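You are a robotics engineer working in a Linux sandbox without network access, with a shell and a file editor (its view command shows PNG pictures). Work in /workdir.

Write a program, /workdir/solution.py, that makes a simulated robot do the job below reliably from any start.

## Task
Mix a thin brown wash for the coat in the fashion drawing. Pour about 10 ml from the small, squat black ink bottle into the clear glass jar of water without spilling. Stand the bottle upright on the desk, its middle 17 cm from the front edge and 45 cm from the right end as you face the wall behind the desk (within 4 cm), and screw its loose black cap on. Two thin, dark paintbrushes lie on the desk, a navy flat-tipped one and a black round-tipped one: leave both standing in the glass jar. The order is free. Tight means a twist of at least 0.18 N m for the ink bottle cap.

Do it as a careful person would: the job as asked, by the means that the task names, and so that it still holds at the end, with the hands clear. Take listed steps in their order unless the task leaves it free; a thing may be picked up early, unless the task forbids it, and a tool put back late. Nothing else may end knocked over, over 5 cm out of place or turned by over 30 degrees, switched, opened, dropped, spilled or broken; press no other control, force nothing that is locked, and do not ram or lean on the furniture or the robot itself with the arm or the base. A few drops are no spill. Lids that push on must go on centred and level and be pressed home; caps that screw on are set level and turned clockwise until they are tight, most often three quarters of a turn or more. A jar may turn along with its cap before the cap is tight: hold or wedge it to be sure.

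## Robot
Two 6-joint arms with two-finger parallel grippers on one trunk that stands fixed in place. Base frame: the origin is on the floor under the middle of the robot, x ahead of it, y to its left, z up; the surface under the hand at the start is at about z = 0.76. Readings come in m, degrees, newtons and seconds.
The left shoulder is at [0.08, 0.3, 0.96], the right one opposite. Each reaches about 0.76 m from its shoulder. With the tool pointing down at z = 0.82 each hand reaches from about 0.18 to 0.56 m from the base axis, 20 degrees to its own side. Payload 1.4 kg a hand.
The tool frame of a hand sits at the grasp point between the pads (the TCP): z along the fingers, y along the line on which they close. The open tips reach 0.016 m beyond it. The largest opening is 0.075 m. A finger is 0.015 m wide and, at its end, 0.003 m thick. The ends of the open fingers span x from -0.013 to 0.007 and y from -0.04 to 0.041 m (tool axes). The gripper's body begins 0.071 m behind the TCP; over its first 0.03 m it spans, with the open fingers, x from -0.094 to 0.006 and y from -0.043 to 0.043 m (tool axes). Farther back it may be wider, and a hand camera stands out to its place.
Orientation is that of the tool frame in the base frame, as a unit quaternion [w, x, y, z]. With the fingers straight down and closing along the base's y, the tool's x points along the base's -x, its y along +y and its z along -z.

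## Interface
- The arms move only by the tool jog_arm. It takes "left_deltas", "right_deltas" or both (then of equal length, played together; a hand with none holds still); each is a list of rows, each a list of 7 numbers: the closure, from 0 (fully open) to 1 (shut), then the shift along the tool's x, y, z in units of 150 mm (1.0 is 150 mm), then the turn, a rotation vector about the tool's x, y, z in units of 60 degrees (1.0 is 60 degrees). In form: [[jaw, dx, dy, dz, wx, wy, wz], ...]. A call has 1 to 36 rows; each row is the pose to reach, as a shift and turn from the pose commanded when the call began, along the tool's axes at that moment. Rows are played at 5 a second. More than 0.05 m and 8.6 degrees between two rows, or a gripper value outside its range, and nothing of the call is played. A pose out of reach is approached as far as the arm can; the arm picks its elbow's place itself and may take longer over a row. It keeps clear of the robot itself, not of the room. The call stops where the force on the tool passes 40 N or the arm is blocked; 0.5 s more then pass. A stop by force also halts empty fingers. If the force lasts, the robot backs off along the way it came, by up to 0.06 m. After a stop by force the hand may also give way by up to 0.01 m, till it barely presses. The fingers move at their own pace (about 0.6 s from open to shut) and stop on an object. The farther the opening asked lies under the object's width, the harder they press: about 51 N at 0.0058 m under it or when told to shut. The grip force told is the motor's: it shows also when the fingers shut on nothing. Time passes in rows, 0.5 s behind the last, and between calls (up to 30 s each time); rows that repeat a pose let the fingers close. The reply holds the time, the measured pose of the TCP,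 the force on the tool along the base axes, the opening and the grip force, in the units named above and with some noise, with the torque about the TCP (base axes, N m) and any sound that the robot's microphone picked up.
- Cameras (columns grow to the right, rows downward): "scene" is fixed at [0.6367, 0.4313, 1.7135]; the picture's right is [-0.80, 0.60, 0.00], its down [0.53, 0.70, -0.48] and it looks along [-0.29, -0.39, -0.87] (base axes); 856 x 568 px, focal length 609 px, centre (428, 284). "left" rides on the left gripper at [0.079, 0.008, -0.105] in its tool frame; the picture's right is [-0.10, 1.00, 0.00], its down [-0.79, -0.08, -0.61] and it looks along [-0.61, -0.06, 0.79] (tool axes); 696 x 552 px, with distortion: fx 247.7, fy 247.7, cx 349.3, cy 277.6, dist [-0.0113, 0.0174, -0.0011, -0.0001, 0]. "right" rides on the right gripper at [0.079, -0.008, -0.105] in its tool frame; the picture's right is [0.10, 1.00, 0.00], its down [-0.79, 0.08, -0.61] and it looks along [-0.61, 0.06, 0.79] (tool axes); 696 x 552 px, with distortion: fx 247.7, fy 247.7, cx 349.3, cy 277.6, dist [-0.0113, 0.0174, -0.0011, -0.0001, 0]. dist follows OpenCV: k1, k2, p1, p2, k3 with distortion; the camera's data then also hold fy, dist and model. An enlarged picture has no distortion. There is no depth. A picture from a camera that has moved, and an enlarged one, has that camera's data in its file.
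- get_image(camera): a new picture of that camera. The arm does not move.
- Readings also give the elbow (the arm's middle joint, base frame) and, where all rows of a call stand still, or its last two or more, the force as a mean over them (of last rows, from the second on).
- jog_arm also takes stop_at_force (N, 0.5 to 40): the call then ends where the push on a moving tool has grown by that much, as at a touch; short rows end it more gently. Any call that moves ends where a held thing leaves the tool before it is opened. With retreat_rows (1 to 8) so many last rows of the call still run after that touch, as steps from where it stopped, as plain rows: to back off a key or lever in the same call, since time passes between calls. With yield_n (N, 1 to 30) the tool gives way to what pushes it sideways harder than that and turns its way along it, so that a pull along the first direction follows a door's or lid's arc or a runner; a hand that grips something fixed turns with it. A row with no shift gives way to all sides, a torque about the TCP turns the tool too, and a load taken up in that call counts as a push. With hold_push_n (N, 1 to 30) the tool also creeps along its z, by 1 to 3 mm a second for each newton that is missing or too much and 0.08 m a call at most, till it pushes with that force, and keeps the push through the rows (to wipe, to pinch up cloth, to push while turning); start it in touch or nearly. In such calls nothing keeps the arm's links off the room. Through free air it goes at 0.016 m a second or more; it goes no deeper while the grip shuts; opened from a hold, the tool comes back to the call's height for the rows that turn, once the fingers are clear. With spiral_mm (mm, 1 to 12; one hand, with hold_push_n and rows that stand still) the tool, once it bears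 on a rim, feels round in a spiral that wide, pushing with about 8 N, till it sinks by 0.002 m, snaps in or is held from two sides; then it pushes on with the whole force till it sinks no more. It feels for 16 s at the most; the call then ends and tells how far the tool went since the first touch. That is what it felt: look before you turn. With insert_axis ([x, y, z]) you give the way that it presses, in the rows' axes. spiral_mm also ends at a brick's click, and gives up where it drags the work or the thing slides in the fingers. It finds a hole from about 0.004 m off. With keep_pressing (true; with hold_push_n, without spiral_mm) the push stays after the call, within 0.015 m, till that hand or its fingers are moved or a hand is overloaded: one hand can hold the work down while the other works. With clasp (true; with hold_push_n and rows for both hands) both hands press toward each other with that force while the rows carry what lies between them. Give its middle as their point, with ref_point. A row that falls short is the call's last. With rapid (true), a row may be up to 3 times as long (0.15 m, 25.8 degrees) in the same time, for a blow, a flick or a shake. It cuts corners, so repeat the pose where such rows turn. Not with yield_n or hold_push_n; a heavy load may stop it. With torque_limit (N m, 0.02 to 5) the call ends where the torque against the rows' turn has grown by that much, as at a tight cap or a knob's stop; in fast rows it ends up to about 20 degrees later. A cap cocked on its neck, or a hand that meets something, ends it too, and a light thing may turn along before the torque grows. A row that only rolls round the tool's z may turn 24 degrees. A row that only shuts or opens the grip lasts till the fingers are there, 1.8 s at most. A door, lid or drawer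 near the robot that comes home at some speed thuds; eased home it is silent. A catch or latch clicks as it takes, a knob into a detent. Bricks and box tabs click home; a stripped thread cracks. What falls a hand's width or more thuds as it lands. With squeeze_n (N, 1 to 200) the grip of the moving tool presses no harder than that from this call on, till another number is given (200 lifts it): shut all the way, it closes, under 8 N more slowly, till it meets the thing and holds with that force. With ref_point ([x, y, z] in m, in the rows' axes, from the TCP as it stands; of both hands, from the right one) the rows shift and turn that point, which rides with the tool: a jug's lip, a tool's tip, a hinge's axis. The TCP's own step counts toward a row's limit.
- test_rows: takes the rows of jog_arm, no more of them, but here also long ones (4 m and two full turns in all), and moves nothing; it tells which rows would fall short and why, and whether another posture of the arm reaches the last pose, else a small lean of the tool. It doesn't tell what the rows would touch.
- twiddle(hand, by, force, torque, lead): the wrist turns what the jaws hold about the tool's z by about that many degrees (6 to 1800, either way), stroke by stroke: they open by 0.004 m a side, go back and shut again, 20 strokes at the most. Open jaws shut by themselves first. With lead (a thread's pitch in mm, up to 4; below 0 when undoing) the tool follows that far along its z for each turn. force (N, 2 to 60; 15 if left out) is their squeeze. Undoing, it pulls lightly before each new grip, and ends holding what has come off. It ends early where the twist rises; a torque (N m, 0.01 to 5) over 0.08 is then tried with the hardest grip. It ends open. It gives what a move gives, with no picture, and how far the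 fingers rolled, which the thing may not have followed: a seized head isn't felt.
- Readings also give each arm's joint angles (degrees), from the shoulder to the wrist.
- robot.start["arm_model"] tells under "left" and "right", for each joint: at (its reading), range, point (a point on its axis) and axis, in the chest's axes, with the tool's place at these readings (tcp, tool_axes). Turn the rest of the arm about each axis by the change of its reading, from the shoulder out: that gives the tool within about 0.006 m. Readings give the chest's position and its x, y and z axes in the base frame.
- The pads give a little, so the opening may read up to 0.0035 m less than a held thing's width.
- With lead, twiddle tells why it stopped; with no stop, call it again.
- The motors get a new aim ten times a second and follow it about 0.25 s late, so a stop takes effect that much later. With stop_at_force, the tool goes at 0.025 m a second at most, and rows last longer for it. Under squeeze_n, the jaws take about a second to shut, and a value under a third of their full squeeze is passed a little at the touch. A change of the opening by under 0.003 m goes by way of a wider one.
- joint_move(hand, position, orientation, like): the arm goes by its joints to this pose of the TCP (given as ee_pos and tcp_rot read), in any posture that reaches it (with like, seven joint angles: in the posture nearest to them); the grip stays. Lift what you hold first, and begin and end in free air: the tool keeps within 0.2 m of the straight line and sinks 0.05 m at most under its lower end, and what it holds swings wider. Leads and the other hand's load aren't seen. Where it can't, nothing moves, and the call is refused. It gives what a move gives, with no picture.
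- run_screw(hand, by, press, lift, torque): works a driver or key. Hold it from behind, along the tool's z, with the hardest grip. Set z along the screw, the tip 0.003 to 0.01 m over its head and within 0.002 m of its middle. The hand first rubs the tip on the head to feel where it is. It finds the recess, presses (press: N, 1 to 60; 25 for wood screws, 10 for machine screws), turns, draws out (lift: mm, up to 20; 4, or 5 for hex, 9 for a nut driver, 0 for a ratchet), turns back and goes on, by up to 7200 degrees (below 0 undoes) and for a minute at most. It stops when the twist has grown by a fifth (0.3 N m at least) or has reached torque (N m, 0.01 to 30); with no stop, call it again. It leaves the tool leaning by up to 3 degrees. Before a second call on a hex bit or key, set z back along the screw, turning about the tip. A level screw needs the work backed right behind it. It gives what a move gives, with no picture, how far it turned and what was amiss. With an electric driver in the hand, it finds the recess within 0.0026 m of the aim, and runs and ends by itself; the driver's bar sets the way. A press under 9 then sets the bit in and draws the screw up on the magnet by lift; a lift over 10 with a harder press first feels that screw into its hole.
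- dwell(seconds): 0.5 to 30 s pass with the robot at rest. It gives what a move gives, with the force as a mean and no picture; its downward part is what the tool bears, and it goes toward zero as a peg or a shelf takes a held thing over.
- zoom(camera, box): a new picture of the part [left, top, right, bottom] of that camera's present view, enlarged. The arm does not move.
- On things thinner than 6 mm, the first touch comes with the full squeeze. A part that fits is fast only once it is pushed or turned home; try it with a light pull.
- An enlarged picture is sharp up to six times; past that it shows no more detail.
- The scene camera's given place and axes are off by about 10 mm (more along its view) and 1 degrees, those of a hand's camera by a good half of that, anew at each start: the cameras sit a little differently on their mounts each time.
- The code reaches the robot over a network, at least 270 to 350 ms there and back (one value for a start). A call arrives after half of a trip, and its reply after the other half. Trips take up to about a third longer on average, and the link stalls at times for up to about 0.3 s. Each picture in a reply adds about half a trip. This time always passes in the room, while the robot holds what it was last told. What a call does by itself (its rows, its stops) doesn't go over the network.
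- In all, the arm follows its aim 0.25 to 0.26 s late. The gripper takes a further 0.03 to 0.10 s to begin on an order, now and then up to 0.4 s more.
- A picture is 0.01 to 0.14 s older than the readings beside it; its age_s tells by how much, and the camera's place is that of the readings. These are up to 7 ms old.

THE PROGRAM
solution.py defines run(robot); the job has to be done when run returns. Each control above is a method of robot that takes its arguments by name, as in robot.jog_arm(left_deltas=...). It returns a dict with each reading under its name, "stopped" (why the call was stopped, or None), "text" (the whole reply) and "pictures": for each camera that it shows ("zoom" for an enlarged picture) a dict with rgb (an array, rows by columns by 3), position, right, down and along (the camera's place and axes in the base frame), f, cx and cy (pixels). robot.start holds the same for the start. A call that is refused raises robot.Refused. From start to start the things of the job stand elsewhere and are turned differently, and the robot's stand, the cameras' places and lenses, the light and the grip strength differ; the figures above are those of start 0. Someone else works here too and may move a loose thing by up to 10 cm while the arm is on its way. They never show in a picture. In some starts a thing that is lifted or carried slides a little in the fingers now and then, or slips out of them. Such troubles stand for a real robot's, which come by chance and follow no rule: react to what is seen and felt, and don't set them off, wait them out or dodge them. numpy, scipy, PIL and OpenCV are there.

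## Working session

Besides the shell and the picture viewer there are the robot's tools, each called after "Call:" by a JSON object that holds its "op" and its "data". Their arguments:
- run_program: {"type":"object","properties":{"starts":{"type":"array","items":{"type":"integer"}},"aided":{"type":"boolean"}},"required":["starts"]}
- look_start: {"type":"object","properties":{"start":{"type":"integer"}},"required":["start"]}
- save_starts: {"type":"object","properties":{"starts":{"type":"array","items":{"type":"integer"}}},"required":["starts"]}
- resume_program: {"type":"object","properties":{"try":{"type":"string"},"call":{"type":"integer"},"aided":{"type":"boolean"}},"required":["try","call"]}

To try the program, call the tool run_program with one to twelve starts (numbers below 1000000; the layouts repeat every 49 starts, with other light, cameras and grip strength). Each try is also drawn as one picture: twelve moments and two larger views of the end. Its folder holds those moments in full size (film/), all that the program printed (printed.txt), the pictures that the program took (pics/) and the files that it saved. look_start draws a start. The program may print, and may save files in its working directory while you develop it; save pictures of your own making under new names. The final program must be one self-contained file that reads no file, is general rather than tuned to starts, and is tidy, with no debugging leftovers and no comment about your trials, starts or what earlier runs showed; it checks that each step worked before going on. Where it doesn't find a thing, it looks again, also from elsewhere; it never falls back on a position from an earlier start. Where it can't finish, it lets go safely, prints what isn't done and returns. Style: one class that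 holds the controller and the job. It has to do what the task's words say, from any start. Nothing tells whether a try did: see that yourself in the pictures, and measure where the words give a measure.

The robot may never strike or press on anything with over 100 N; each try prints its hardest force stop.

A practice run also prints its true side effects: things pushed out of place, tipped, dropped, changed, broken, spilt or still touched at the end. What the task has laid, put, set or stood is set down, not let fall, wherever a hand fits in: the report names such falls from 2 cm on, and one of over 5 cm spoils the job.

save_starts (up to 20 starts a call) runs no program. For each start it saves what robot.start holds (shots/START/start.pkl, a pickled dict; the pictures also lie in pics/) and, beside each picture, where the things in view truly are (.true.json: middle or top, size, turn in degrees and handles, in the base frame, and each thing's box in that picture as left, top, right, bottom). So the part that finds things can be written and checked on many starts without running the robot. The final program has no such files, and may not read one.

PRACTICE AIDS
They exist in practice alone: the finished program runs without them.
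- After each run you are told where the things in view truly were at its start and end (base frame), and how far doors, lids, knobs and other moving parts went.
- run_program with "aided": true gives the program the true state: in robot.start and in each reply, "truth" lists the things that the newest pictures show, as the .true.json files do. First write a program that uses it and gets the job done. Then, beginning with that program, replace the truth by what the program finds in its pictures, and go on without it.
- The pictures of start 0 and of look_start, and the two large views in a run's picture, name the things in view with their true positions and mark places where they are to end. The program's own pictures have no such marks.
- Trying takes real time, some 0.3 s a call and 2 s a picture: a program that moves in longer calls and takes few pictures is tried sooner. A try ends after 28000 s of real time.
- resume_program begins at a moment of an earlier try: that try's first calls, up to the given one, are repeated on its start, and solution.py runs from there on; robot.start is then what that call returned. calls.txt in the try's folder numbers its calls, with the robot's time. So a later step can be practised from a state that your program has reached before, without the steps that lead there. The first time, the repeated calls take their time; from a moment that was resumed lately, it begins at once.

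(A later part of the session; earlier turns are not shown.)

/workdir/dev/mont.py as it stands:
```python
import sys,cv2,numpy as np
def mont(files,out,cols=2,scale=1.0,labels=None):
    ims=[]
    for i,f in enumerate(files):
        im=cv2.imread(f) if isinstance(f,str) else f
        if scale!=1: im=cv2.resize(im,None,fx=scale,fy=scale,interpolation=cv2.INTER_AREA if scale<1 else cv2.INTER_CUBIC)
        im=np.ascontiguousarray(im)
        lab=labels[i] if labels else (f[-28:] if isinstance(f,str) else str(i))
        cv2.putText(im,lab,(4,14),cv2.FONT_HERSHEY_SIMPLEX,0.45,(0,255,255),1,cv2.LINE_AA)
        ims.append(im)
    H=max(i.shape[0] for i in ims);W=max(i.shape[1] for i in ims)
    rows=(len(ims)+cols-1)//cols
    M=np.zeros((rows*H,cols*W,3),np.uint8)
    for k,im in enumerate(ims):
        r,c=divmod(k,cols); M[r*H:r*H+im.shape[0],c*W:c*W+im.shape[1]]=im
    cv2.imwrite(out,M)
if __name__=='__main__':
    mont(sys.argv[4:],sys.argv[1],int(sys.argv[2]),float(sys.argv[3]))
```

```bash
cd /workdir && cat dev/devbase.py dev/full.py dev/mock.py dev/ld.py dev/t8.py dev/t16.py dev/build.sh dev/mk.sh dev/py
```

```text
# ================= dev harness
import pickle, time, traceback, os


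def START0():
    return pickle.load(open('/workdir/shots/0/start.pkl', 'rb'))


class Slim(pickle.Pickler):
    def reducer_override(self, o):
        if isinstance(o, SimpleNamespace) and hasattr(o, 'rgb'):
            return SimpleNamespace, (), {k: v for k, v in vars(o).items() if not (isinstance(v, np.ndarray) and v.shape[:2] == o.rgb.shape[:2] and k not in ('rgb', 'clear'))}
        return NotImplemented


def views_in(o):
    if isinstance(o, SimpleNamespace) and hasattr(o, 'rgb'): yield o
    elif isinstance(o, dict):
        for v in o.values(): yield from views_in(v)
    elif isinstance(o, (list, tuple)):
        for v in o: yield from views_in(v)


def fatten(v):
    if not hasattr(v, 'light'):
        for k, x in vars(make_view(dict(rgb=v.rgb, f=v.f, cx=0, cy=0), v.T)).items():
            if not hasattr(v, k): setattr(v, k, x)


class Dev(InkWash):
    count = 0
    log = None

    def call(self, name, **a):
        r = super().call(name, **a)
        self.count += 1
        if self.log is not None and 'left_ee_pos' in r:
            self.log.append(dict(n=self.count, name=name, args={k: v for k, v in a.items() if 'deltas' not in k},
                                 r={k: v for k, v in r.items() if k not in ('pictures',)},
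                                 aim={h: np.array(self.aim[h]) for h in SIDE}))
        return r

    def dump(self, name, **extra):
        d = {k: v for k, v in vars(self).items() if k not in ('robot',)}
        d['count'] = self.count
        d['plan'] = None
        with open(name + '.pkl', 'wb') as f:
            Slim(f).dump((d, extra))
        print('DUMP', name, 'after call', self.count, 't', self.now['time_s'])

    @classmethod
    def restore(cls, robot, path):
        self = cls.__new__(cls)
        d, extra = pickle.load(open(path, 'rb'))
        d.pop('lead', None); d.pop('load', None); d.setdefault('command', dict(d['aim']))
        InkWash.__init__(self, SimpleNamespace(start=START0())); d.pop('plan'); vars(self).update(d)
        for v in views_in((d, extra)): fatten(v)
        self.robot = robot
        return self, extra


def save(name, view):
    cv2.imwrite(name + '.png', np.ascontiguousarray(view.rgb[..., ::-1]))

def tru(reply, *names):
    return [t for t in reply.get('truth', []) if any(n in t['name'] for n in names)]

np.set_printoptions(precision=3, suppress=True, linewidth=200)


def setup(robot, path):
    job, ex = Dev.restore(robot, path); job.log = []
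    views = ex['tiles'] + ex['views']
    job.desk = find_desk([ex['whole']] + views)[0]; job.floor = DESK + 0.008
    pl = search_plan(job.desk, 0.002)
    job.water = find_jar(views, pl); job.jar = on_desk(job.water); job.bottle = find_bottle(views, pl)
    job.cap = find_cap(views, search_plan(job.desk, 0.001))
    job.posts = dict(jar=(job.jar, 0.042, DESK + 0.11), bottle=(job.bottle, 0.024, DESK + 0.05))
    desk, known = from_above(views, job.plan, 0.004, ('desk',))
    lit = ((desk < 0.5) & known & (np.linalg.norm(job.plan.points - job.cap, axis=-1) > 0.0165)).astype(np.float32)
    job.litter = cv2.GaussianBlur(lit, (0, 0), 1.5)
    return job


def marked(name, view, T, profile):
    im = np.ascontiguousarray(view.rgb[..., ::-1]).copy()
    for p in project(view, outline(view, T, profile)[0]): cv2.circle(im, tuple(int(x) for x in np.clip(p + .5, -99, 9999)), 1, (0, 255, 0), -1)
    cv2.imwrite(name + '.png', im)


def close(job, name, hand, T, spread, profile=CAP, more=()):
    v = job.zoom(hand, job.camera(hand), around(apply(T, profile[-1, 1] / 2 * EZ), profile[:, 0].max() + 0.015), 116)
    N, sup = fit_shape([v, *more], T, profile, spread, 0.005)
    marked(name, v, N, profile); D = inv(T) @ N
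    print(name, 'sup %.2f' % sup, D[:3, 3] * 1000, turn_of(D[:3, :3]))
    return N


def state(job, h, tag='', names=('ink bottle',)):
    r = job.now; T = job.tcp(h)
    print(tag, 'p', np.round(T[:3, 3] * 1000, 1), 'yaw %.1f tilt %.1f' % (heading_of(T[:3, 0]), np.degrees(np.arccos(-T[2, 2]))), 'lead', np.round(job.lead(h), 2), 'F', r.get(h + '_mean force', r[h + '_force']), 'M', r[h + '_torque'], r['stopped'] or '',
          [(t['centre'], t['yaw'], t['tilt']) for t in tru(r, *names)], [l for l in r['text'].split('\n') if 'sound' in l or 'heard' in l])


def key_of(r): return np.r_[r['time_s'] / 1000, r['left_ee_pos'], r['right_ee_pos']]


def resumed(cls, robot):
    import glob
    k = key_of(robot.start)
    best = min(glob.glob('/workdir/runs/*/*.key'), key=lambda f: (round(np.abs(np.loadtxt(f) - k).max(), 5), -os.path.getmtime(f)))
    print('resuming', best, np.abs(np.loadtxt(best) - k).max())
    job, ex = cls.restore(robot, best[:-4] + '.pkl'); job.log = None
    return job, ex


TRUE = {'bottle': 'ink bottle', 'cap': 'ink bottle cap', 'jar': 'jar of clean water', 'black brush': 'black round brush', 'navy brush': 'navy flat brush'}


class Talk(Dev):
    shots = 0
    def say(self, *a): print('[%d %.0fs]' % (self.count, self.now['time_s']), *a)
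    def dump(self, name, **extra):
        fixes = self.fixes
        self.fixes = [SimpleNamespace(hand=v.hand, q=v.q, slack=v.slack, T=v.T, match=v.match) for v in fixes]
        super().dump(name, **extra); np.savetxt(name + '.key', key_of(self.now)); self.fixes = fixes
    def call(self, name, **a):
        r = super().call(name, **a)
        for l in r.get('text', '').split('\n'):
            if 'sound' in l.lower() or 'heard' in l or 'microphone' in l: self.say('SOUND', l)
        if r.get('stopped'): self.say('STOPPED', r['stopped'])
        if r.get('truth') and 'pictures' in r and r['pictures']: self.truth = {t['name']: t for t in r['truth']}
        return r
    def true(self, name):
        t = getattr(self, 'truth', {}).get(TRUE[name]); return t and (t['centre'], t.get('yaw'), t.get('tilt'))
    def zoom(self, *a):
        self.last = super().zoom(*a); return self.last
    def close_up(self, hand, name, T, *a, **k):
        global fit_shape
        real, got = fit_shape, []
        def spy(*a, **k): r = real(*a, **k); got.append((a[0], *r)); return r
        fit_shape = spy
        try: N = super().close_up(hand, name, T, *a, **k)
        finally: fit_shape = real
        for views, M, sup in got:
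            D = inv(T) @ M
            for i, v in enumerate(views): marked('c%03d_%d_%s' % (self.count, i, name[:5]), v, M, self.shape(name))
            self.say('close', hand, name, 'held' if self.held[hand] and self.held[hand].name == name else '', 'sup %.2f' % sup, np.round(D[:3, 3] * 1000, 1), np.round(turn_of(D[:3, :3]), 1), 'at', np.round(M[:3, 3], 4), 'tilt %.1f' % tilt_of(M), self.true(name) or '')
        return N
    def confirm_jar(self, *a):
        d = super().confirm_jar(*a); self.say('jar moved %.1f' % (d * 1000), np.round(self.place('jar'), 4), self.true('jar') or ''); return d
    def hold(self, hand, name, *a, **k):
        try: return super().hold(hand, name, *a, **k)
        finally: self.say('hold', hand, name, self.opening(hand), self.now[hand + '_finger_force'], 'lean %.0f' % tilt_of(self.tcp(hand)), 'F', self.now[hand + '_force'])
    def twist(self, hand):
        m = super().twist(hand); o = OTHER[hand]
        self.say('twist %.2f other %.2f' % (m, np.dot(self.now[o + '_torque'], self.tcp(hand)[:3, 2])), 'lead', np.round(self.lead(hand), 1), np.round(self.lead(o), 1), 'F', self.now[hand + '_force']); return m
    def bear_down(self, hand, force):
        super().bear_down(hand, force); h = self.held[hand]
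        self.say('press', force, self.now[hand + '_force'], 'z %.1f' % (((self.tcp(hand) @ h.T) if h else self.tcp(hand))[2, 3] * 1000 - 760))
    def take_stock(self, views):
        super().take_stock(views); self.say('stock', {k: np.round(T[:3, 3], 3).tolist() for k, T in self.where.items()}, 'level %.4f' % (self.level or 0), 'cap z', self.where['cap'][2, 2] if 'cap' in self.where else None)
    def recover(self):
        traceback.print_exc(file=__import__('sys').stdout, limit=-3)
        self.dump('trouble%03d' % self.count); super().recover()
    def see_standing(self, *a):
        n = super().see_standing(*a); self.say('standing', n); return n


def staged(name):
    def method(self, *a, **k):
        if name in STAGES: self.dump('%s%03d' % (name, self.count))
        self.say('>', name, *[x for x in a if isinstance(x, str)])
        return getattr(super(Talk, self), name)(*a, **k)
    setattr(Talk, name, method)
STAGES = ('pour', 'screw_cap_on', 'tighten_cap', 'stand_brush')
for _n in STAGES + ('pick', 'put', 'drag_cap', 'hand_over', 'set_cap_on', 'run_cap_down', 'carry', 'let_go', 'look_around'): staged(_n)

def run(robot):
    if robot.start['time_s'] > 1:
        job, ex = resumed(Talk, robot)
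        if 'views' in ex:
            views = ex['tiles'] + ex['views']; job.desk = find_desk([ex['whole']] + views)[0]; job.survey = lambda: views
        else:
            job.survey = lambda: None
            stock = job.take_stock
            job.take_stock = lambda v: v and stock(v)
        dump = job.dump
        def clean(*a, **k):
            keep = {n: vars(job).pop(n) for n in ('survey', 'take_stock', 'dump', 'last') if n in vars(job)}
            dump(*a, **k); vars(job).update(keep)
        job.dump = clean
    else:
        job = Talk(robot)
    try: job.work()
    except Exception: traceback.print_exc(file=__import__('sys').stdout)
    job.say('END', job.done, np.round(apply(inv(job.desk), job.where['bottle'][:3, 3]), 3) if 'bottle' in job.where else None)
from ld import *
import core, time, sys, traceback, os
core.bending = lambda hand, q: np.zeros(np.shape(q))
class Refused(Exception): pass
class Fake:
    Refused = Refused
    def __init__(s, st):
        s.start = st; s.q = {}; s.t = 0; s.n = 0; s.op = {h: 0.075 for h in SIDE}; s.width = {h: 0 for h in SIDE}
        for h in SIDE: s.q[h] = qs(st, h)
        s.cmd = dict(s.q); s.watch = None
    def reply(s):
        r = dict(stopped=None, time_s=s.t, text=''); s.n += 1; s.t += 0.4
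        for h in SIDE:
            q, k = s.q[h], SIDE[h]
            r[h + '_joint angles'] = [-k * q[0], q[1], 0, q[2], q[3], 90 - k * q[4], -k * q[5]]
            r[h + '_ee_pos'] = forward(h, q)[:3, 3]; r[h + '_opening'] = s.op[h]
            r[h + '_torque'] = -0.6 * forward(h, q)[:3, 2]; r[h + '_force'] = np.zeros(3); r[h + '_finger_force'] = 0
        return r
    def dwell(s, seconds): s.t += seconds; return s.reply()
    def joint_move(s, hand, **a): s.cmd[hand] = s.q[hand]; return s.reply()
    def jog_arm(s, **a):
        for h in SIDE:
            if h + '_deltas' not in a: continue
            rows = np.array(a[h + '_deltas']); assert np.isfinite(rows).all() and 1 <= len(rows) <= 36, rows
            T = pose(turned(rows[:, 4:] * 60), rows[:, 1:4] * 0.15); P = np.r_[np.eye(4)[None], T]
            if np.linalg.norm(np.diff(P[:, :3, 3], axis=0), axis=1).max() > 0.05 or np.linalg.norm(turn_of((inv(P[:-1]) @ P[1:])[:, :3, :3]), axis=1).max() > 8.6: raise Refused('row too long')
            Q = inverse(h, forward(h, s.cmd[h]) @ T); assert np.isfinite(Q).all(), 'unreachable'
            for q in Q: s.q[h] = np.clip(s.q[h], q - 0.75 * FRICTION, q + 0.75 * FRICTION)
            s.cmd[h] = Q[-1]; s.t += len(rows) / 5 + 0.5
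            s.op[h] = max((1 - rows[-1, 0]) * 0.075, s.width[h])
            if s.watch: s.watch(h, Q)
        return s.reply()
_g = {}
def gaps0():
    if not _g:
        if os.path.exists('/tmp/gaps0.pkl'): _g.update(pickle.load(open('/tmp/gaps0.pkl', 'rb')))
        else:
            job, ex = survey(2); views = ex['tiles'] + ex['views']; job.desk = find_desk([ex['whole']] + views)[0]
            bare, known = from_above(views, job.plan, 0.004, ('desk',))
            job.take_stock(views)
            _g.update(bare=bare, known=known, desk=job.desk, where=job.where, plan=job.plan); pickle.dump(_g, open('/tmp/gaps0.pkl', 'wb'))
    return _g
class Mock(InkWash):
    def __init__(j, s, change=None):
        super().__init__(Fake(start(s))); j.s = s; j.change = change; j.notes = []; j.least = 1
    def survey(j):
        j.desk = deskT(j.s)
        for h in SIDE: j.anchor(h); j.slide(h, shifted(j.tcp(h), 0.035 * EZ)); j.park(h)
    def take_stock(j, views):
        t = truth(j.s); g = gaps0(); M = j.desk @ inv(g['desk'])
        j.note('jar', pose(p=on_desk(t['jar of clean water']['centre']))); j.note('bottle', pose(p=on_desk(t['ink bottle']['centre'])))
        j.note('cap', pose(p=on_desk(t['ink bottle cap']['centre']))); j.level = DESK + 0.06
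        for n in BRUSHES: j.note(n, M @ g['where'][n])
        P = apply(inv(M), j.plan.points); clutter = sample((g['bare'] < 0.5) & g['known'], cells(g['plan'], P)) > 0.5
        for n, r in (('jar', 0.09), ('bottle', 0.05), ('cap', 0.017)): clutter &= np.linalg.norm(P - g['where'][n][:3, 3], axis=-1) > r
        x, y, _ = np.moveaxis(apply(inv(j.desk), j.plan.points), -1, 0)
        j.gaps = ndimage.distance_transform_edt(~ndimage.binary_opening(clutter) & (x > 0) & (y > 0)).astype(np.float32) * j.plan.step
        j.floor = LOW_FLOOR
        if j.change: j.change(j)
    def look(j, *a, **k): return None
    def zoom(j, *a, **k): return None
    def look_around(j): pass
    def confirm_jar(j, *a): return 0
    def close_up(j, hand, name, T, *a, **k): return T
    def hold(j, hand, name, T, width, *a, **k): j.robot.width[hand] = width - 0.001; return super().hold(hand, name, T, width, *a, **k)
    def let_go(j, hand): j.robot.width[hand] = 0; return super().let_go(hand)
    def run_cap_down(j, *a): super().run_cap_down(*a); return True
    def see_standing(j, hand):
        assert j.observe(hand, j.place('jar') + 0.1 * EZ) , 'cannot observe'
        j.park(hand)
        for along in (0.125, 0.14, 0.16):
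            p = apply(j.last_dip, along * EZ); p = p + 0.6 * (p - j.place('jar')) * (1, 1, 0); j.posts[f'h{along}'] = (p, 0.006, p[2])
        return 2
    def best_dip(j, hand, held):
        r = super().best_dip(hand, held); j.last_dip = r[1][1] @ held.T; return r
    def pick(j, hand, name, grasp, *a, **k):
        j.notes.append(f"{name[:6]}:{hand[0]}{tilt_of(grasp):.0f}"); return super().pick(hand, name, grasp, *a, **k)
    def drag_cap(j, hand): j.notes.append('drag'); return super().drag_cap(hand)
    def recover(j):
        j.notes.append('RECOVER')
        if os.environ.get('TB'): traceback.print_exc()
        raise SystemError
def go(s, change=None, cls=None):
    j = (cls or Mock)(s, change); t = time.process_time()
    try: j.work()
    except SystemError: pass
    except Exception: traceback.print_exc()
    b = apply(inv(j.desk), j.where['bottle'][:3, 3]) - GOAL if 'bottle' in j.where else None
    print(s, len(j.done), ' '.join(j.notes), 'calls', j.robot.n, 'T %.0f cpu %.0f' % (j.robot.t, time.process_time() - t), b, flush=True)
    return j
if __name__ == '__main__':
    for s in map(int, sys.argv[1:]): go(s)
import sys,pickle; sys.path.insert(0,'/workdir/dev')
import numpy as np, cv2
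from util import start,deskT,truth,mont
from core import *
np.set_printoptions(precision=2,suppress=True,linewidth=200)
exec(open('/workdir/dev/devbase.py').read())
def load(path): return Dev.restore(None,path)
def qs(r,hand):
    j,s=r[hand+'_joint angles'],SIDE[hand]
    return np.array([-s*j[0],j[1],j[3],j[4],-s*(j[5]-90),-s*j[6]])
SURVEYS={0:'007',9:'007',2:'012',15:'012',19:'012',24:'012',32:'012',35:'012',43:'012',47:'012'}
def survey(s): return load(f'/workdir/runs/{SURVEYS[s]}_start{s}/survey.pkl')
def crop(v,c,half,size=240,marks=None):
    uv=project(v,c); k=size/2/(v.f*half/max((c-v.T[:3,3])@v.T[:3,2],0.02))
    M=np.array([[k,0,size/2-k*uv[0]],[0,k,size/2-k*uv[1]]]); im=cv2.warpAffine(v.rgb[...,::-1].copy(),M,(size,size),flags=cv2.INTER_CUBIC)
    if marks is not None:
        for p in marks: cv2.circle(im,tuple(int(x) for x in np.clip((p-uv)*k+size/2,-99,9999)),1,(0,255,0),-1)
    return im
def seeing(views,c,n=5):
    return sorted([v for v in views if np.all((project(v,c)>20)&(project(v,c)<np.array(v.rgb.shape[1::-1])-20)) and sample(v.clear,project(v,c[None]))[0]>0.5],key=lambda v:np.linalg.norm(v.T[:3,3]-c)/v.f)[:n]
def gauge(s,ex):
    E,ok=find_desk([ex['whole']]+ex['tiles']+ex['views']); return shifted(E,E[:3,:3]@(0,0.0025,0))@inv(deskT(s))
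_truth=truth
def truth(s):
    t=_truth(s); D=deskT(s); yaw=turn_of(D[:3,:3])[2]
    for n,c,a in (('ink bottle cap',(0.414,0.642,0.766),-90),('navy flat brush',(0.069,0.67,0.763),-90),('black round brush',(0.23,0.87,0.763),90),
                  ('navy fine liner',(0.406,0.61,0.765),-48),('charcoal pencil',(0.428,0.568,0.764),-37)):
        t.setdefault(n,dict(centre=apply(D,np.array(c)),yaw=a+yaw))
    return t
def fatten(v):
    for k,x in vars(make_view(dict(rgb=v.rgb,f=v.f,cx=0,cy=0),v.T)).items():
        if k not in ('centre','dist','clear','hand','T'): setattr(v,k,x)
def gauge(s,ex):
    E,ok=find_desk([ex['whole']]+ex['tiles']+ex['views']); return E@inv(deskT(s))
from ld import *
import core,time
mb=core.match_brush
def match_brush(*a,**k):
    r=mb(*a,**k); LOG.append((r[1],a[2][0],r[0][:3,3])); return r
core.match_brush=match_brush
for s in SURVEYS:
    job,ex=survey(s); t=truth(s); E,ok=find_desk([ex['whole']]+ex['tiles']+ex['views']); G=E@inv(deskT(s))
    jar=on_desk(apply(G,np.array(t['jar of clean water']['centre'])))
    for tag,views in (('all',ex['tiles']+ex['views']),('til',ex['tiles'])):
        t0=time.time(); LOG=[]; print(s,tag,end=' ')
        f=find_brushes(views,search_plan(E,0.001),list(BRUSHES),[(jar,0.043,DESK+0.066)])
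        for n,m in (('navy flat brush','navy brush'),('black round brush','black brush')):
            c=apply(G,np.array(t[n]['centre'])); a=rot(EZ,t[n]['yaw']-90)[:,0]@G[:3,:3].T
            print(m[0],*((np.round((apply(f[m],np.array((0,0,BRUSHES[m][3]/2)))-c)*1000)[:2],'%.1f'%wrap(heading_of(f[m][:3,2])-heading_of(a))) if m in f else ('NONE',)),end=' ')
        print(' %.1fs'%(time.time()-t0), ' '.join('%s%.0f(%.2f,%.2f)'%(n,x*1000,*apply(inv(E),p)[:2]) for x,n,p in sorted(LOG,key=lambda r:-r[0])[:6] if x>0.02))
from ld import *
import core
job,ex=survey(15); views=ex['tiles']+ex['views']; job.desk=find_desk([ex['whole']]+views)[0]
real=core.match_brush
def spy(views,T,name,reach,posts=()):
    r=real(views,T,name,reach,posts)
    if r[1]>0.03: print(name,np.round(r[0][:3,3],3),np.round(r[0][:3,2],2),round(r[1],3))
    return r
core.match_brush=spy
job.take_stock(views); print(job.where.keys())
t=truth(15); print(t['black round brush'])
c=np.array([0.48,0.266,0.762])
cv2.imwrite('view/a.png',np.hstack([crop(v,c,0.11,400) for v in seeing(views,c,3)]))
#!/bin/bash
cd /workdir; cat src/[1-8]*.py ${1:-src/90_run.py} > solution.py; cat src/[1-8]*.py > dev/core.py; python3 -m py_compile solution.py && echo built
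#!/bin/bash
cd /workdir; cat dev/devbase.py $1 > /tmp/tail.py; dev/build.sh /tmp/tail.py
#!/bin/bash
cd /workdir; PYTHONPATH=$PYTHONPATH:/workdir/dev exec python3 "$@"
```

```bash
cd /workdir && ls runs; for d in runs/00[1-6]*; do echo $d; ls $d | head -30; done; cat dev/exp3.py; cat dev/util.py
```

```text
004_start2
005_start15
005_start2
005_start7
006_start2
007_start0
007_start32
007_start9
008_start0
009_start0
010_start0
011_start0
012_start15
012_start17
012_start19
012_start2
012_start24
012_start32
012_start35
012_start43
012_start47
012_start5
013_start15
014_start15
015_start15
016_start15
runs/004_start2
calls.txt
film
film.png
pics
printed.txt
solution.py
runs/005_start15
ba.pkl
calls.txt
film
film.png
loc.pkl
log.pkl
pics
printed.txt
solution.py
runs/005_start2
ba.pkl
calls.txt
film
film.png
loc.pkl
log.pkl
pics
printed.txt
solution.py
runs/005_start7
ba.pkl
calls.txt
film
film.png
loc.pkl
log.pkl
pics
printed.txt
solution.py
runs/006_start2
calls.txt
film
film.png
log.pkl
pics
printed.txt
solution.py
import pickle
def run(robot):
    s=robot.start; log=[]; h='left'
    def strip(r): return {k:v for k,v in r.items() if k not in('pictures','truth','text')}
    sc=s['pictures']['scene']
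    def pr(P):
        d=np.array(P)-sc['position']; z=d@sc['along']; return sc['cx']+sc['f']*(d@sc['right'])/z, sc['cy']+sc['f']*(d@sc['down'])/z
    p=np.array([0.56,0.12,0.95])
    def find(axis):
        best=None
        for a in range(0,360,10):
          for sg in ([1,-1] if axis==1 else [-1]):
            v=sc['position']-p; v=sg*v/np.linalg.norm(v); z=np.cross(v,EZ); z/=np.linalg.norm(z); z=rot(v,a)@z
            R=np.c_[np.cross(v,z),v,z] if axis==1 else np.c_[v,np.cross(z,v),z]
            T=pose(R,p+0.04*z); q=ik(h,T)
            if q is not None and (best is None or margin(q)>best[0]): best=(margin(q),T,q)
        return best
    for axis in (1,0):
        m,T,q=find(axis); print(m,q); x,y,z,w=Rot.from_matrix(T[:3,:3]).as_quat()
        robot.joint_move(hand=h,position=T[:3,3].tolist(),orientation=[w,x,y,z])
        for jaw in (0,1):
            r=robot.jog_arm(left_deltas=[[jaw,0,0,0,0,0,0]]*3)
            u,v=pr((T@[0,0,-0.11,1])[:3]); w=135
            pic=robot.zoom(camera='scene',box=[int(max(u-w*1.2,0)),int(max(v-w*0.8,0)),int(min(u+w*1.2,856)),int(min(v+w*0.8,568))])['pictures']['zoom']
            own=robot.zoom(camera='left',box=[232,184,464,368])['pictures']['zoom']
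            log.append(dict(r=strip(r),pic=pic,own=own,full=robot.get_image(camera='left')['pictures']['left']))
    pickle.dump(log,open('log.pkl','wb'))
import json,pickle,numpy as np,cv2
from kin import *
from mont import mont
def truth(s):
    d={}
    for c in ['scene','left','right']:
        for x in json.load(open(f'/workdir/shots/{s%49}/pics/000_{c}.true.json'))['things']: d.setdefault(x['name'],x)
    return d
def deskT(s):
    k=truth(s)['front right of the desk']; R=rot(EZ,k['yaw']+90)
    return pose(R,np.array([*k['top'][:2],0])-R@np.array([0.13,0.3,0]))
def start(s): return pickle.load(open(f'/workdir/shots/{s}/start.pkl','rb'))
def camT(c):
    R=np.c_[c['right'],c['down'],c['along']]; u,_,v=np.linalg.svd(R); return pose(u@v,c['position'])
def proj(c,P,T=None):
    T=camT(c) if T is None else T
    X=(np.atleast_2d(P)-T[:3,3])@T[:3,:3]; x=X[:,0]/X[:,2]; y=X[:,1]/X[:,2]
    if 'dist' in c:
        k1,k2,p1,p2,k3=c['dist']; r=x*x+y*y; g=1+k1*r+k2*r*r
        x,y=x*g+2*p1*x*y+p2*(r+2*x*x),y*g+p1*(r+2*y*y)+2*p2*x*y
    return np.c_[c['cx']+c['f']*x,c['cy']+c.get('fy',c['f'])*y]
```

```bash
cd /workdir && grep -v '^ ' runs/016_start15/printed.txt | cut -c1-220 | head -150
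```

```text
resuming /workdir/runs/012_start15/survey.key 0.00029999999999996696
[61 133s] stock {'jar': [0.476, 0.046, 0.76], 'bottle': [0.447, -0.359, 0.76], 'cap': [0.666, 0.036, 0.76], 'navy brush': [0.419, 0.066, 0.762]} level 0.8220 cap z 1.0
DUMP pour061 after call 61 t 133.1
[61 133s] > pour
[61 133s] > pick right bottle
[62 133s] jar moved 0.4 [0.476 0.045 0.76 ] ([0.476, 0.05, 0.814], 75.0, 0)
[66 164s] close right bottle  sup 0.80 [0.5 0.8 0.6] [ 0.  0. -0.] at [ 0.448 -0.358  0.761] tilt 0.0 ([0.451, -0.356, 0.784], 164.0, 0)
[68 168s] close right bottle  sup 0.87 [ 0.   0.5 -1.1] [-0. -0. -0.] at [ 0.448 -0.358  0.759] tilt 0.0 ([0.451, -0.356, 0.784], 164.0, 0)
[70 173s] hold right bottle 0.0449 27.2 lean 0 F [0.4, -1.6, 2.1]
[72 176s] close right bottle held sup 0.84 [-0.4 -0.2  0.5] [ 0.1  0.9 -0. ] at [ 0.444 -0.356  0.824] tilt 1.3 ([0.447, -0.355, 0.848], 164.0, 1)
[73 180s] STOPPED stopped in row 13 (right hand): the held thing left the tool; the commanded pose is now the measured one
Trying again: the right hand was stopped: stopped in row 13 (right hand): the held thing left the tool; the commanded pose is now the measured one.
Traceback (most recent call last):
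RuntimeError: the right hand was stopped: stopped in row 13 (right hand): the held thing left the tool; the commanded pose is now the measured one
DUMP trouble073 after call 73 t 179.7
[76 186s] > look_around
[116 276s] stock {'jar': [0.476, 0.046, 0.76], 'bottle': [0.422, -0.305, 0.76], 'cap': [0.666, 0.036, 0.76], 'navy brush': [0.42, 0.066, 0.762]} level 0.8222 cap z 1.0
DUMP pour116 after call 116 t 275.7
[116 276s] > pour
[116 276s] > pick right bottle
[117 276s] jar moved 0.4 [0.476 0.046 0.76 ] ([0.476, 0.05, 0.814], 75.0, 0)
[121 298s] close right bottle  sup 0.80 [0.2 0.8 0.7] [0. 0. 0.] at [ 0.422 -0.305  0.761] tilt 0.0 ([0.425, -0.302, 0.784], -160.0, 0)
[126 304s] close right bottle  sup 0.79 [ 0.1  0.1 -0.1] [ 0.  0. -0.] at [ 0.422 -0.304  0.761] tilt 0.0 ([0.425, -0.302, 0.784], -160.0, 0)
[132 313s] hold right bottle 0.0444 27.4 lean 0 F [-1.1, -0.7, 1.3]
[134 316s] close right bottle held sup 0.88 [-0.8 -0.1 -0.2] [0.  0.3 0. ] at [ 0.419 -0.303  0.826] tilt 0.7 ([0.421, -0.302, 0.849], -159.0, 1)
[137 327s] jar moved 0.2 [0.476 0.045 0.76 ] ([0.476, 0.05, 0.814], 75.0, 0)
[138 327s] close right bottle held sup 0.86 [-0.4  0.  -0. ] [ 0.   0.6 -0. ] at [ 0.402 -0.006  0.878] tilt 0.7 ([0.402, -0.002, 0.902], 20.0, 0)
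[140 332s] close right bottle held sup 0.84 [-0.4 -0.  -0.3] [ 0.  1. -0.] at [0.484 0.094 0.884] tilt 52.4 ([0.478, 0.08, 0.899], 8.0, 54)
[141 332s] jar moved 22.6 [0.499 0.05  0.76 ] ([0.476, 0.05, 0.814], 75.0, 0)
Trying again: the bottle is not safely over the jar.
Traceback (most recent call last):
RuntimeError: the bottle is not safely over the jar
DUMP trouble142 after call 142 t 337.9
[144 340s] > put right
[148 352s] press 4 [-5.8, -3.5, 4.6] z -1.0
[149 354s] press 0.5 [-1.3, -1.0, 0.6] z -0.2
[149 354s] > let_go right
[151 357s] press 0 [2.2, 1.0, -0.9] z 24.6
[153 365s] > look_around
[191 450s] stock {'jar': [0.476, 0.045, 0.76], 'bottle': [0.375, -0.028, 0.76], 'cap': [0.666, 0.036, 0.76], 'navy brush': [0.418, 0.066, 0.762], 'black brush': [0.406, 0.266, 0.762]} level 0.8218 cap z 1.0
DUMP pour191 after call 191 t 449.7
[191 450s] > pour
[191 450s] > pick left bottle
[192 450s] jar moved 0.9 [0.476 0.045 0.76 ] ([0.476, 0.05, 0.814], 75.0, 0)
[199 482s] close left bottle  sup 0.75 [ 1.  -0.5 -0. ] [ 0. -0. -0.] at [ 0.376 -0.028  0.76 ] tilt 0.0 ([0.375, -0.025, 0.784], -99.0, 0)
[203 488s] close left bottle  sup 0.78 [-0.3 -0.8 -0.1] [-0. -0. -0.] at [ 0.376 -0.029  0.76 ] tilt 0.0 ([0.375, -0.025, 0.784], -99.0, 0)
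[206 494s] hold left bottle 0.0451 27.5 lean 0 F [2.5, -4.6, 1.5]
[207 497s] STOPPED stopped in row 10 (left hand): the held thing left the tool; the commanded pose is now the measured one
Trying again: the left hand was stopped: stopped in row 10 (left hand): the held thing left the tool; the commanded pose is now the measured one.
Traceback (most recent call last):
RuntimeError: the left hand was stopped: stopped in row 10 (left hand): the held thing left the tool; the commanded pose is now the measured one
DUMP trouble207 after call 207 t 496.6
[210 506s] > look_around
[250 599s] stock {'jar': [0.476, 0.045, 0.76], 'bottle': [0.372, -0.026, 0.76], 'cap': [0.666, 0.036, 0.76], 'navy brush': [0.42, 0.066, 0.762], 'black brush': [0.406, 0.266, 0.762]} level 0.8220 cap z 1.0
DUMP pour250 after call 250 t 599.3
[250 599s] > pour
[250 599s] > pick right bottle
[251 599s] jar moved 0.3 [0.476 0.045 0.76 ] ([0.476, 0.05, 0.814], 75.0, 0)
[256 630s] close right bottle  sup 0.75 [ 1.  -0.3  0.5] [-0. -0. -0.] at [ 0.373 -0.026  0.76 ] tilt 0.0 ([0.371, -0.023, 0.784], -102.0, 0)
[262 638s] close right bottle  sup 0.80 [-0.1  0.7  0.2] [-0. -0.  0.] at [ 0.372 -0.025  0.761] tilt 0.0 ([0.371, -0.023, 0.784], -102.0, 0)
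[268 647s] hold right bottle 0.0451 27.4 lean 0 F [2.0, 2.2, 0.9]
[270 650s] close right bottle held sup 0.88 [-1.  -0.1 -0.1] [0.  0.2 0. ] at [ 0.37  -0.029  0.826] tilt 0.8 ([0.369, -0.026, 0.849], -102.0, 1)
[272 654s] jar moved 0.1 [0.476 0.045 0.76 ] ([0.476, 0.05, 0.814], 75.0, 0)
[273 654s] close right bottle held sup 0.88 [-0.5  0.  -0. ] [ 0.   0.7 -0. ] at [ 0.401 -0.004  0.877] tilt 0.9 ([0.401, 0.0, 0.901], -166.0, 0)
[275 660s] close right bottle held sup 0.80 [-0.3 -0.  -0.3] [ 0.   0.7 -0. ] at [0.485 0.092 0.883] tilt 52.7 ([0.48, 0.079, 0.899], -178.0, 54)
[276 660s] jar moved 22.9 [0.499 0.05  0.76 ] ([0.476, 0.05, 0.814], 75.0, 0)
Trying again: the bottle is not safely over the jar.
Traceback (most recent call last):
RuntimeError: the bottle is not safely over the jar
DUMP trouble277 after call 277 t 665.5
[279 668s] > put right
[283 677s] press 4 [-1.2, -2.0, 5.2] z -0.7
[284 679s] press 0.5 [-0.1, -0.2, 0.8] z 0.0
[284 679s] > let_go right
[286 682s] press 0 [-1.8, -1.2, 0.5] z 25.0
[289 693s] > look_around
[329 782s] stock {'jar': [0.476, 0.045, 0.76], 'bottle': [0.372, -0.025, 0.76], 'cap': [0.666, 0.036, 0.76], 'navy brush': [0.419, 0.066, 0.762]} level 0.8220 cap z 1.0
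DUMP pour329 after call 329 t 782.3
[329 782s] > pour
[329 782s] > pick right bottle
[330 782s] jar moved 0.3 [0.476 0.045 0.76 ] ([0.476, 0.05, 0.814], 75.0, 0)
[335 810s] close right bottle  sup 0.76 [ 0.7 -0.1  0.6] [-0. -0. -0.] at [ 0.372 -0.025  0.761] tilt 0.0 ([0.371, -0.022, 0.784], -102.0, 0)
[338 815s] close right bottle  sup 0.78 [0.5 0.2 0.1] [-0. -0.  0.] at [ 0.373 -0.025  0.761] tilt 0.0 ([0.371, -0.022, 0.784], -102.0, 0)
[347 827s] hold right bottle 0.0451 26.5 lean 0 F [-0.1, -0.3, 0.6]
[348 830s] STOPPED stopped in row 10 (right hand): the held thing left the tool; the commanded pose is now the measured one
Trying again: the right hand was stopped: stopped in row 10 (right hand): the held thing left the tool; the commanded pose is now the measured one.
Traceback (most recent call last):
RuntimeError: the right hand was stopped: stopped in row 10 (right hand): the held thing left the tool; the commanded pose is now the measured one
DUMP trouble348 after call 348 t 829.8
[352 841s] > look_around
[390 926s] stock {'jar': [0.476, 0.046, 0.76], 'bottle': [0.372, -0.024, 0.76], 'cap': [0.666, 0.036, 0.76], 'navy brush': [0.42, 0.066, 0.762], 'black brush': [0.406, 0.266, 0.762]} level 0.8223 cap z 1.0
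DUMP screw_cap_on390 after call 390 t 926.2
[390 926s] > screw_cap_on
[390 926s] > carry bottle
[390 926s] > pick right bottle
[391 926s] jar moved 0.5 [0.476 0.045 0.76 ] ([0.476, 0.05, 0.814], 75.0, 0)
[397 957s] close right bottle  sup 0.80 [ 0.6 -0.2  0.8] [-0. -0. -0.] at [ 0.373 -0.024  0.761] tilt 0.0 ([0.372, -0.021, 0.784], -101.0, 0)
[400 962s] close right bottle  sup 0.79 [ 0.3  0.6 -0.3] [-0. -0.  0.] at [ 0.373 -0.023  0.76 ] tilt 0.0 ([0.372, -0.021, 0.784], -101.0, 0)
[407 972s] hold right bottle 0.0451 26.8 lean 0 F [-1.9, 0.3, 1.2]
[408 974s] > put right
[413 990s] press 4 [1.8, 1.3, 6.4] z -0.2
[414 992s] press 0.5 [-1.3, -0.1, 0.6] z 0.4
[414 992s] > let_go right
[416 995s] press 0 [0.2, 0.0, -0.3] z 24.9
[417 997s] > pick left cap
[419 1002s] jar moved 0.1 [0.476 0.046 0.76 ] ([0.476, 0.05, 0.814], 75.0, 0)
[423 1010s] close left cap  sup 0.61 [-2.2 -0.3 -0.9] [-0.  0. -0.] at [0.663 0.036 0.759] tilt 0.0 ([0.664, 0.042, 0.766], -90.0, 180)
[425 1014s] close left cap  sup 0.71 [ 0.4 -0.5 -1.2] [0. 0. 0.] at [0.664 0.035 0.758] tilt 0.0 ([0.664, 0.042, 0.766], -90.0, 180)
[434 1026s] hold left cap 0.0259 25.8 lean 43 F [-5.4, 2.0, 1.2]
[436 1029s] close left cap held sup 1.00 [ 1.2 -0.1 -0.1] [ 0.   0.4 -0. ] at [0.64  0.046 0.811] tilt 0.9 ([0.638, 0.052, 0.818], -90.0, 179)
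[436 1029s] > hand_over left
[438 1038s] close left cap held sup 1.00 [ 0.7 -0.1 -0.2] [-0.  -0.4 -0. ] at [0.359 0.04  0.878] tilt 68.2 ([0.358, 0.05, 0.878], -25.0, 68)
[440 1044s] close left cap held sup 1.00 [ 0.6 -0.1 -0.2] [-0.  -0.3  0. ] at [0.359 0.04  0.877] tilt 68.5 ([0.358, 0.05, 0.877], -25.0, 68)
[446 1054s] hold right cap 0.0257 25.6 lean 69 F [-1.2, -1.0, 1.7]
[446 1054s] > let_go left
[449 1065s] > set_cap_on right
[451 1072s] close right cap held sup 1.00 [0.7 0.2 5.7] [-0.   0.5  0. ] at [ 0.398 -0.152  0.895] tilt 0.2 ([0.401, -0.151, 0.893], 99.0, 1)
[453 1072s] close right bottle  sup 0.96 [ 1.4  0.5 -0.1] [ 0. -0.  0.] at [ 0.4   -0.152  0.76 ] tilt 0.0 ([0.4, -0.149, 0.784], 79.0, 0)
[455 1075s] close right bottle  sup 0.62 [-0.1 -0.1 -0.5] [-0. -0.  0.] at [ 0.4   -0.152  0.76 ] tilt 0.0 ([0.4, -0.149, 0.784], 79.0, 0)
[463 1086s] press 6 [-2.7, -1.6, 8.6] z 55.0
[464 1088s] press 14 [0.8, 1.9, 12.3] z 49.4
[464 1088s] > run_cap_down right
[472 1105s] press 0 [-1.0, -0.4, 1.4] z 49.9
[472 1105s] > let_go right
[476 1118s] hold right cap 0.0269 32.7 lean 1 F [1.1, 0.6, 0.2]
[477 1120s] press 14 [-1.5, -0.8, 9.9] z 47.2
[485 1138s] press 0 [-3.3, -1.3, 0.8] z 48.3
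[485 1138s] > let_go right
[491 1153s] hold right cap 0.0274 32.1 lean 1 F [-0.7, 1.3, 1.8]
[492 1155s] press 14 [0.5, 0.4, 15.2] z 45.1
[500 1172s] press 0 [-5.2, -1.8, 1.5] z 47.2
[500 1172s] > let_go right
[504 1186s] hold right cap 0.0259 32.3 lean 1 F [-0.6, -0.4, -0.3]
[505 1188s] press 14 [1.2, 0.2, 12.3] z 44.0
[513 1205s] press 0 [-2.1, -0.9, 0.0] z 43.7
[513 1205s] > let_go right
DUMP tighten_cap515 after call 515 t 1209.2
[515 1209s] > tighten_cap
[515 1209s] > pick right bottle
[516 1209s] jar moved 0.1 [0.476 0.046 0.76 ] ([0.476, 0.05, 0.814], 75.0, 0)
[523 1216s] close right bottle  sup 0.83 [-0.6  1.7  0.5] [ 0.  0. -0.] at [ 0.398 -0.147  0.76 ] tilt 0.0 ([0.399, -0.145, 0.784], 71.0, 0)
[529 1224s] close right bottle  sup 0.80 [ 0.3 -0.7  0.7] [0. 0. 0.] at [ 0.398 -0.148  0.761] tilt 0.0 ([0.399, -0.145, 0.784], 71.0, 0)
[538 1235s] hold right bottle 0.0254 41.4 lean 0 F [1.1, -0.8, -0.6]
[540 1238s] close right bottle held sup 0.84 [-1.5 -0.1  1.1] [ 0.  -0.3  0. ] at [ 0.395 -0.147  0.827] tilt 1.2 ([0.396, -0.146, 0.849], 70.0, 1)
[541 1242s] STOPPED stopped in row 7 (right hand): the held thing left the tool; the commanded pose is now the measured one
Trying again: the right hand was stopped: stopped in row 7 (right hand): the held thing left the tool; the commanded pose is now the measured one.
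Traceback (most recent call last):
RuntimeError: the right hand was stopped: stopped in row 7 (right hand): the held thing left the tool; the commanded pose is now the measured one
DUMP trouble541 after call 541 t 1241.9
[544 1248s] > look_around
```

```bash
cd /workdir && ls runs/004_start2/pics runs/004_start2/film runs/006_start2/pics | head -80; cat runs/004_start2/printed.txt | cut -c1-200 | tail -40; cat dev/exp2.py; grep -l -i "pour\|tilt" dev/e*.py
```

```text
runs/004_start2/film:
00_0s.png
01_0s.png
02_0s.png
03_5s.png
04_5s.png
05_5s.png
06_5s.png
07_5s.png
08_5s.png
09_8s.png
10_8s.png
11_8s.png

runs/004_start2/pics:
000_left.json
000_left.png
000_right.json
000_right.png
000_scene.json
000_scene.png
001_zoom.json
001_zoom.png
002_zoom.json
002_zoom.png
003_zoom.json
003_zoom.png
004_zoom.json
004_zoom.png
005_zoom.json
005_zoom.png
006_zoom.json
006_zoom.png
010_left.json
010_left.png

runs/006_start2/pics:
000_left.json
000_left.png
000_right.json
000_right.png
000_scene.json
000_scene.png
003_zoom.json
003_zoom.png
004_zoom.json
004_zoom.png
005_left.json
005_left.png
008_zoom.json
008_zoom.png
009_zoom.json
009_zoom.png
010_left.json
010_left.png
014_zoom.json
014_zoom.png
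015_zoom.json
015_zoom.png
016_left.json
016_left.png
018_zoom.json
018_zoom.png
019_zoom.json
019_zoom.png
020_left.json
020_left.png
left_mean force: [0.37, 0.32, -1.85]
left_torque: [0.0, -0.03, 0.01]
left_opening: 0.075
left_finger_force: 0.0
left_joint angles: [-0.2, 26.1, 0.0, 88.4, 66.3, 90.3, -0.2]
left_elbow: [0.1961, 0.2999, 1.197]
right_ee_pos: [0.3981, -0.3008, 0.8844]
right_tcp_rot: [0.003, 0.0, 1.0, 0.003]
right_force: [-0.8, -0.8, -0.7]
right_mean force: [0.12, -0.18, 0.01]
right_torque: [0.02, 0.0, -0.01]
right_opening: 0.075
right_finger_force: 0.1
right_joint angles: [-0.3, 26.8, 0.0, 93.3, 59.7, 89.6, -0.3]
right_elbow: [0.199, -0.301, 1.1958]
chest position: [-0.0, -0.0001, 0.9601]
chest axes: [[1.0, 0.0, 0.0], [0.0, 1.0, 0.0], [0.0, 0.0, 1.0]]
2.497145175933838 dict_keys(['stopped', 'text', 'taken', 'truth', 'pictures'])
taken
dict_keys(['stopped', 'text', 'left hand would fall short', 'truth', 'pictures']) left hand would fall short: row 1 (row 1: joint 4 at its end (1 is at the shoulder); short by 0.193 m and 0.0 degrees;
1.506643295288086 dict_keys(['stopped', 'text', 'time_s', 'left_ee_pos', 'left_tcp_rot', 'left_force', 'left_torque', 'left_opening', 'left_finger_force', 'left_joint angles', 'left_elbow', 'right_ee_
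time_s: 7.4
left_ee_pos: [0.3991, 0.3013, 0.944]
left_tcp_rot: [-0.006, 0.0, 1.0, 0.002]
left_force: [-0.8, 0.7, -2.2]
left_torque: [0.04, -0.03, 0.01]
left_opening: 0.075
left_finger_force: 0.1
left_joint angles: [-0.1, 25.7, 0.0, 81.3, 73.8, 90.2, -0.1]
left_elbow: [0.194, 0.3, 1.198]
right_ee_pos: [0.3981, -0.3007, 0.8844]
right_tcp_rot: [0.003, 0.0, 1.0, 0.003]
right_force: [-0.4, -0.1, 0.4]
right_torque: [-0.02, -0.03, -0.04]
right_opening: 0.075
right_finger_force: 0.1
right_joint angles: [-0.3, 26.8, 0.0, 93.3, 59.7, 89.6, -0.3]
right_elbow: [0.199, -0.301, 1.1958]
chest position: [-0.0, -0.0001, 0.9601]
chest axes: [[1.0, 0.0, 0.0], [0.0, 1.0, 0.0], [0.0, 0.0, 1.0]]
import pickle
def run(robot):
    s=robot.start; rng=np.random.default_rng(5); log=[]
    k={t['name']:t for t in s['truth']}['front right of the desk']; R=rot(EZ,k['yaw']+90); D=pose(R,np.array([*k['top'][:2],0])-R@np.array([0.13,0.3,0]))
    lamp=(D@[0.31,0.415,1.27,1])[:3]
    def strip(r): return {k:v for k,v in r.items() if k not in('pictures','truth','text')}
    def safe(h,q):
        c=chain(h,q); T=c[-1]; pts=[x[:3,3] for x in c]+[(T@[0.079,0,-0.105,1])[:3],(T@[-0.09,0,-0.08,1])[:3]]
        pts+=[(pts[2]+pts[3])/2]
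        return min(p[2] for p in pts[3:])>0.895 and min(np.linalg.norm(p-lamp) for p in pts)>0.16 and min(p[0] for p in pts[3:9])>0.22 and margin(q)>4
    sc=s['pictures']['scene']
    def pr(P):
        d=np.array(P)-sc['position']; z=d@sc['along']; return sc['cx']+sc['f']*(d@sc['right'])/z, sc['cy']+sc['f']*(d@sc['down'])/z
    cmd={}
    for h in SIDE:
        q=np.array([SIDE[h]*55,10,90,60,0,0.]); T=fk(h,q); x,y,z,w=Rot.from_matrix(T[:3,:3]).as_quat()
        r=robot.joint_move(hand=h,position=T[:3,3].tolist(),orientation=[w,x,y,z]); cmd[h]=q
        log.append(dict(kind='move',hand=h,q=q,r=strip(r)))
    for box in [[0,0,428,284],[428,0,856,284],[0,284,428,568],[428,284,856,568]]:
        r=robot.zoom(camera='scene',box=box); log.append(dict(kind='scene',pic=r['pictures']['zoom']))
    def go(h,q):
        q0=cmd[h]; n=int(max(2,np.ceil(np.abs(q-q0).sum()/7))); n=min(n,36); T0=fk(h,q0); rows=[]
        for i in range(1,n+1):
            d=inv(T0)@fk(h,q0+(q-q0)*i/n); rows.append([0,*(d[:3,3]/0.15),*(np.degrees(rotvec(d[:3,:3]))/60)])
        r=robot.jog_arm(**{h+'_deltas':rows}); cmd[h]=q
        if r['stopped']: print(r['stopped'])
        log.append(dict(kind='move',hand=h,q=q,r=strip(r)))
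    for h in SIDE:
        home=cmd[h]; cnt=0
        while cnt<22:
            p=np.array([rng.uniform(0.3,0.62),SIDE[h]*rng.uniform(-0.08,0.35),rng.uniform(0.9,1.0)])
            yaw=np.degrees(np.arctan2(p[1]-0.3*SIDE[h],p[0]-0.06))+rng.uniform(-60,60)
            q=ik(h,pose(tool(yaw,rng.uniform(-20,60),rng.uniform(-90,90)),p))
            if q is None or np.abs(q-cmd[h]).sum()>230 or not all(safe(h,cmd[h]+(q-cmd[h])*t) for t in np.linspace(0.05,1,12)): continue
            if (fk(h,q)[:3,:3]@[-0.61,0,0.79])[2]>-0.55: continue
            go(h,q); cnt+=1
            r=robot.dwell(seconds=0.5)
            pic=robot.get_image(camera=h)['pictures'][h]
            log.append(dict(kind='pic',hand=h,q=q,r=strip(r),pic=pic))
        T=fk(h,home); x,y,z,w=Rot.from_matrix(T[:3,:3]).as_quat()
        r=robot.joint_move(hand=h,position=T[:3,3].tolist(),orientation=[w,x,y,z]); cmd[h]=home
    pickle.dump(dict(log=log,D=D,start=strip(s),pics=s['pictures']),open('log.pkl','wb'))
dev/e2.py
dev/e3.py
dev/e4.py
```

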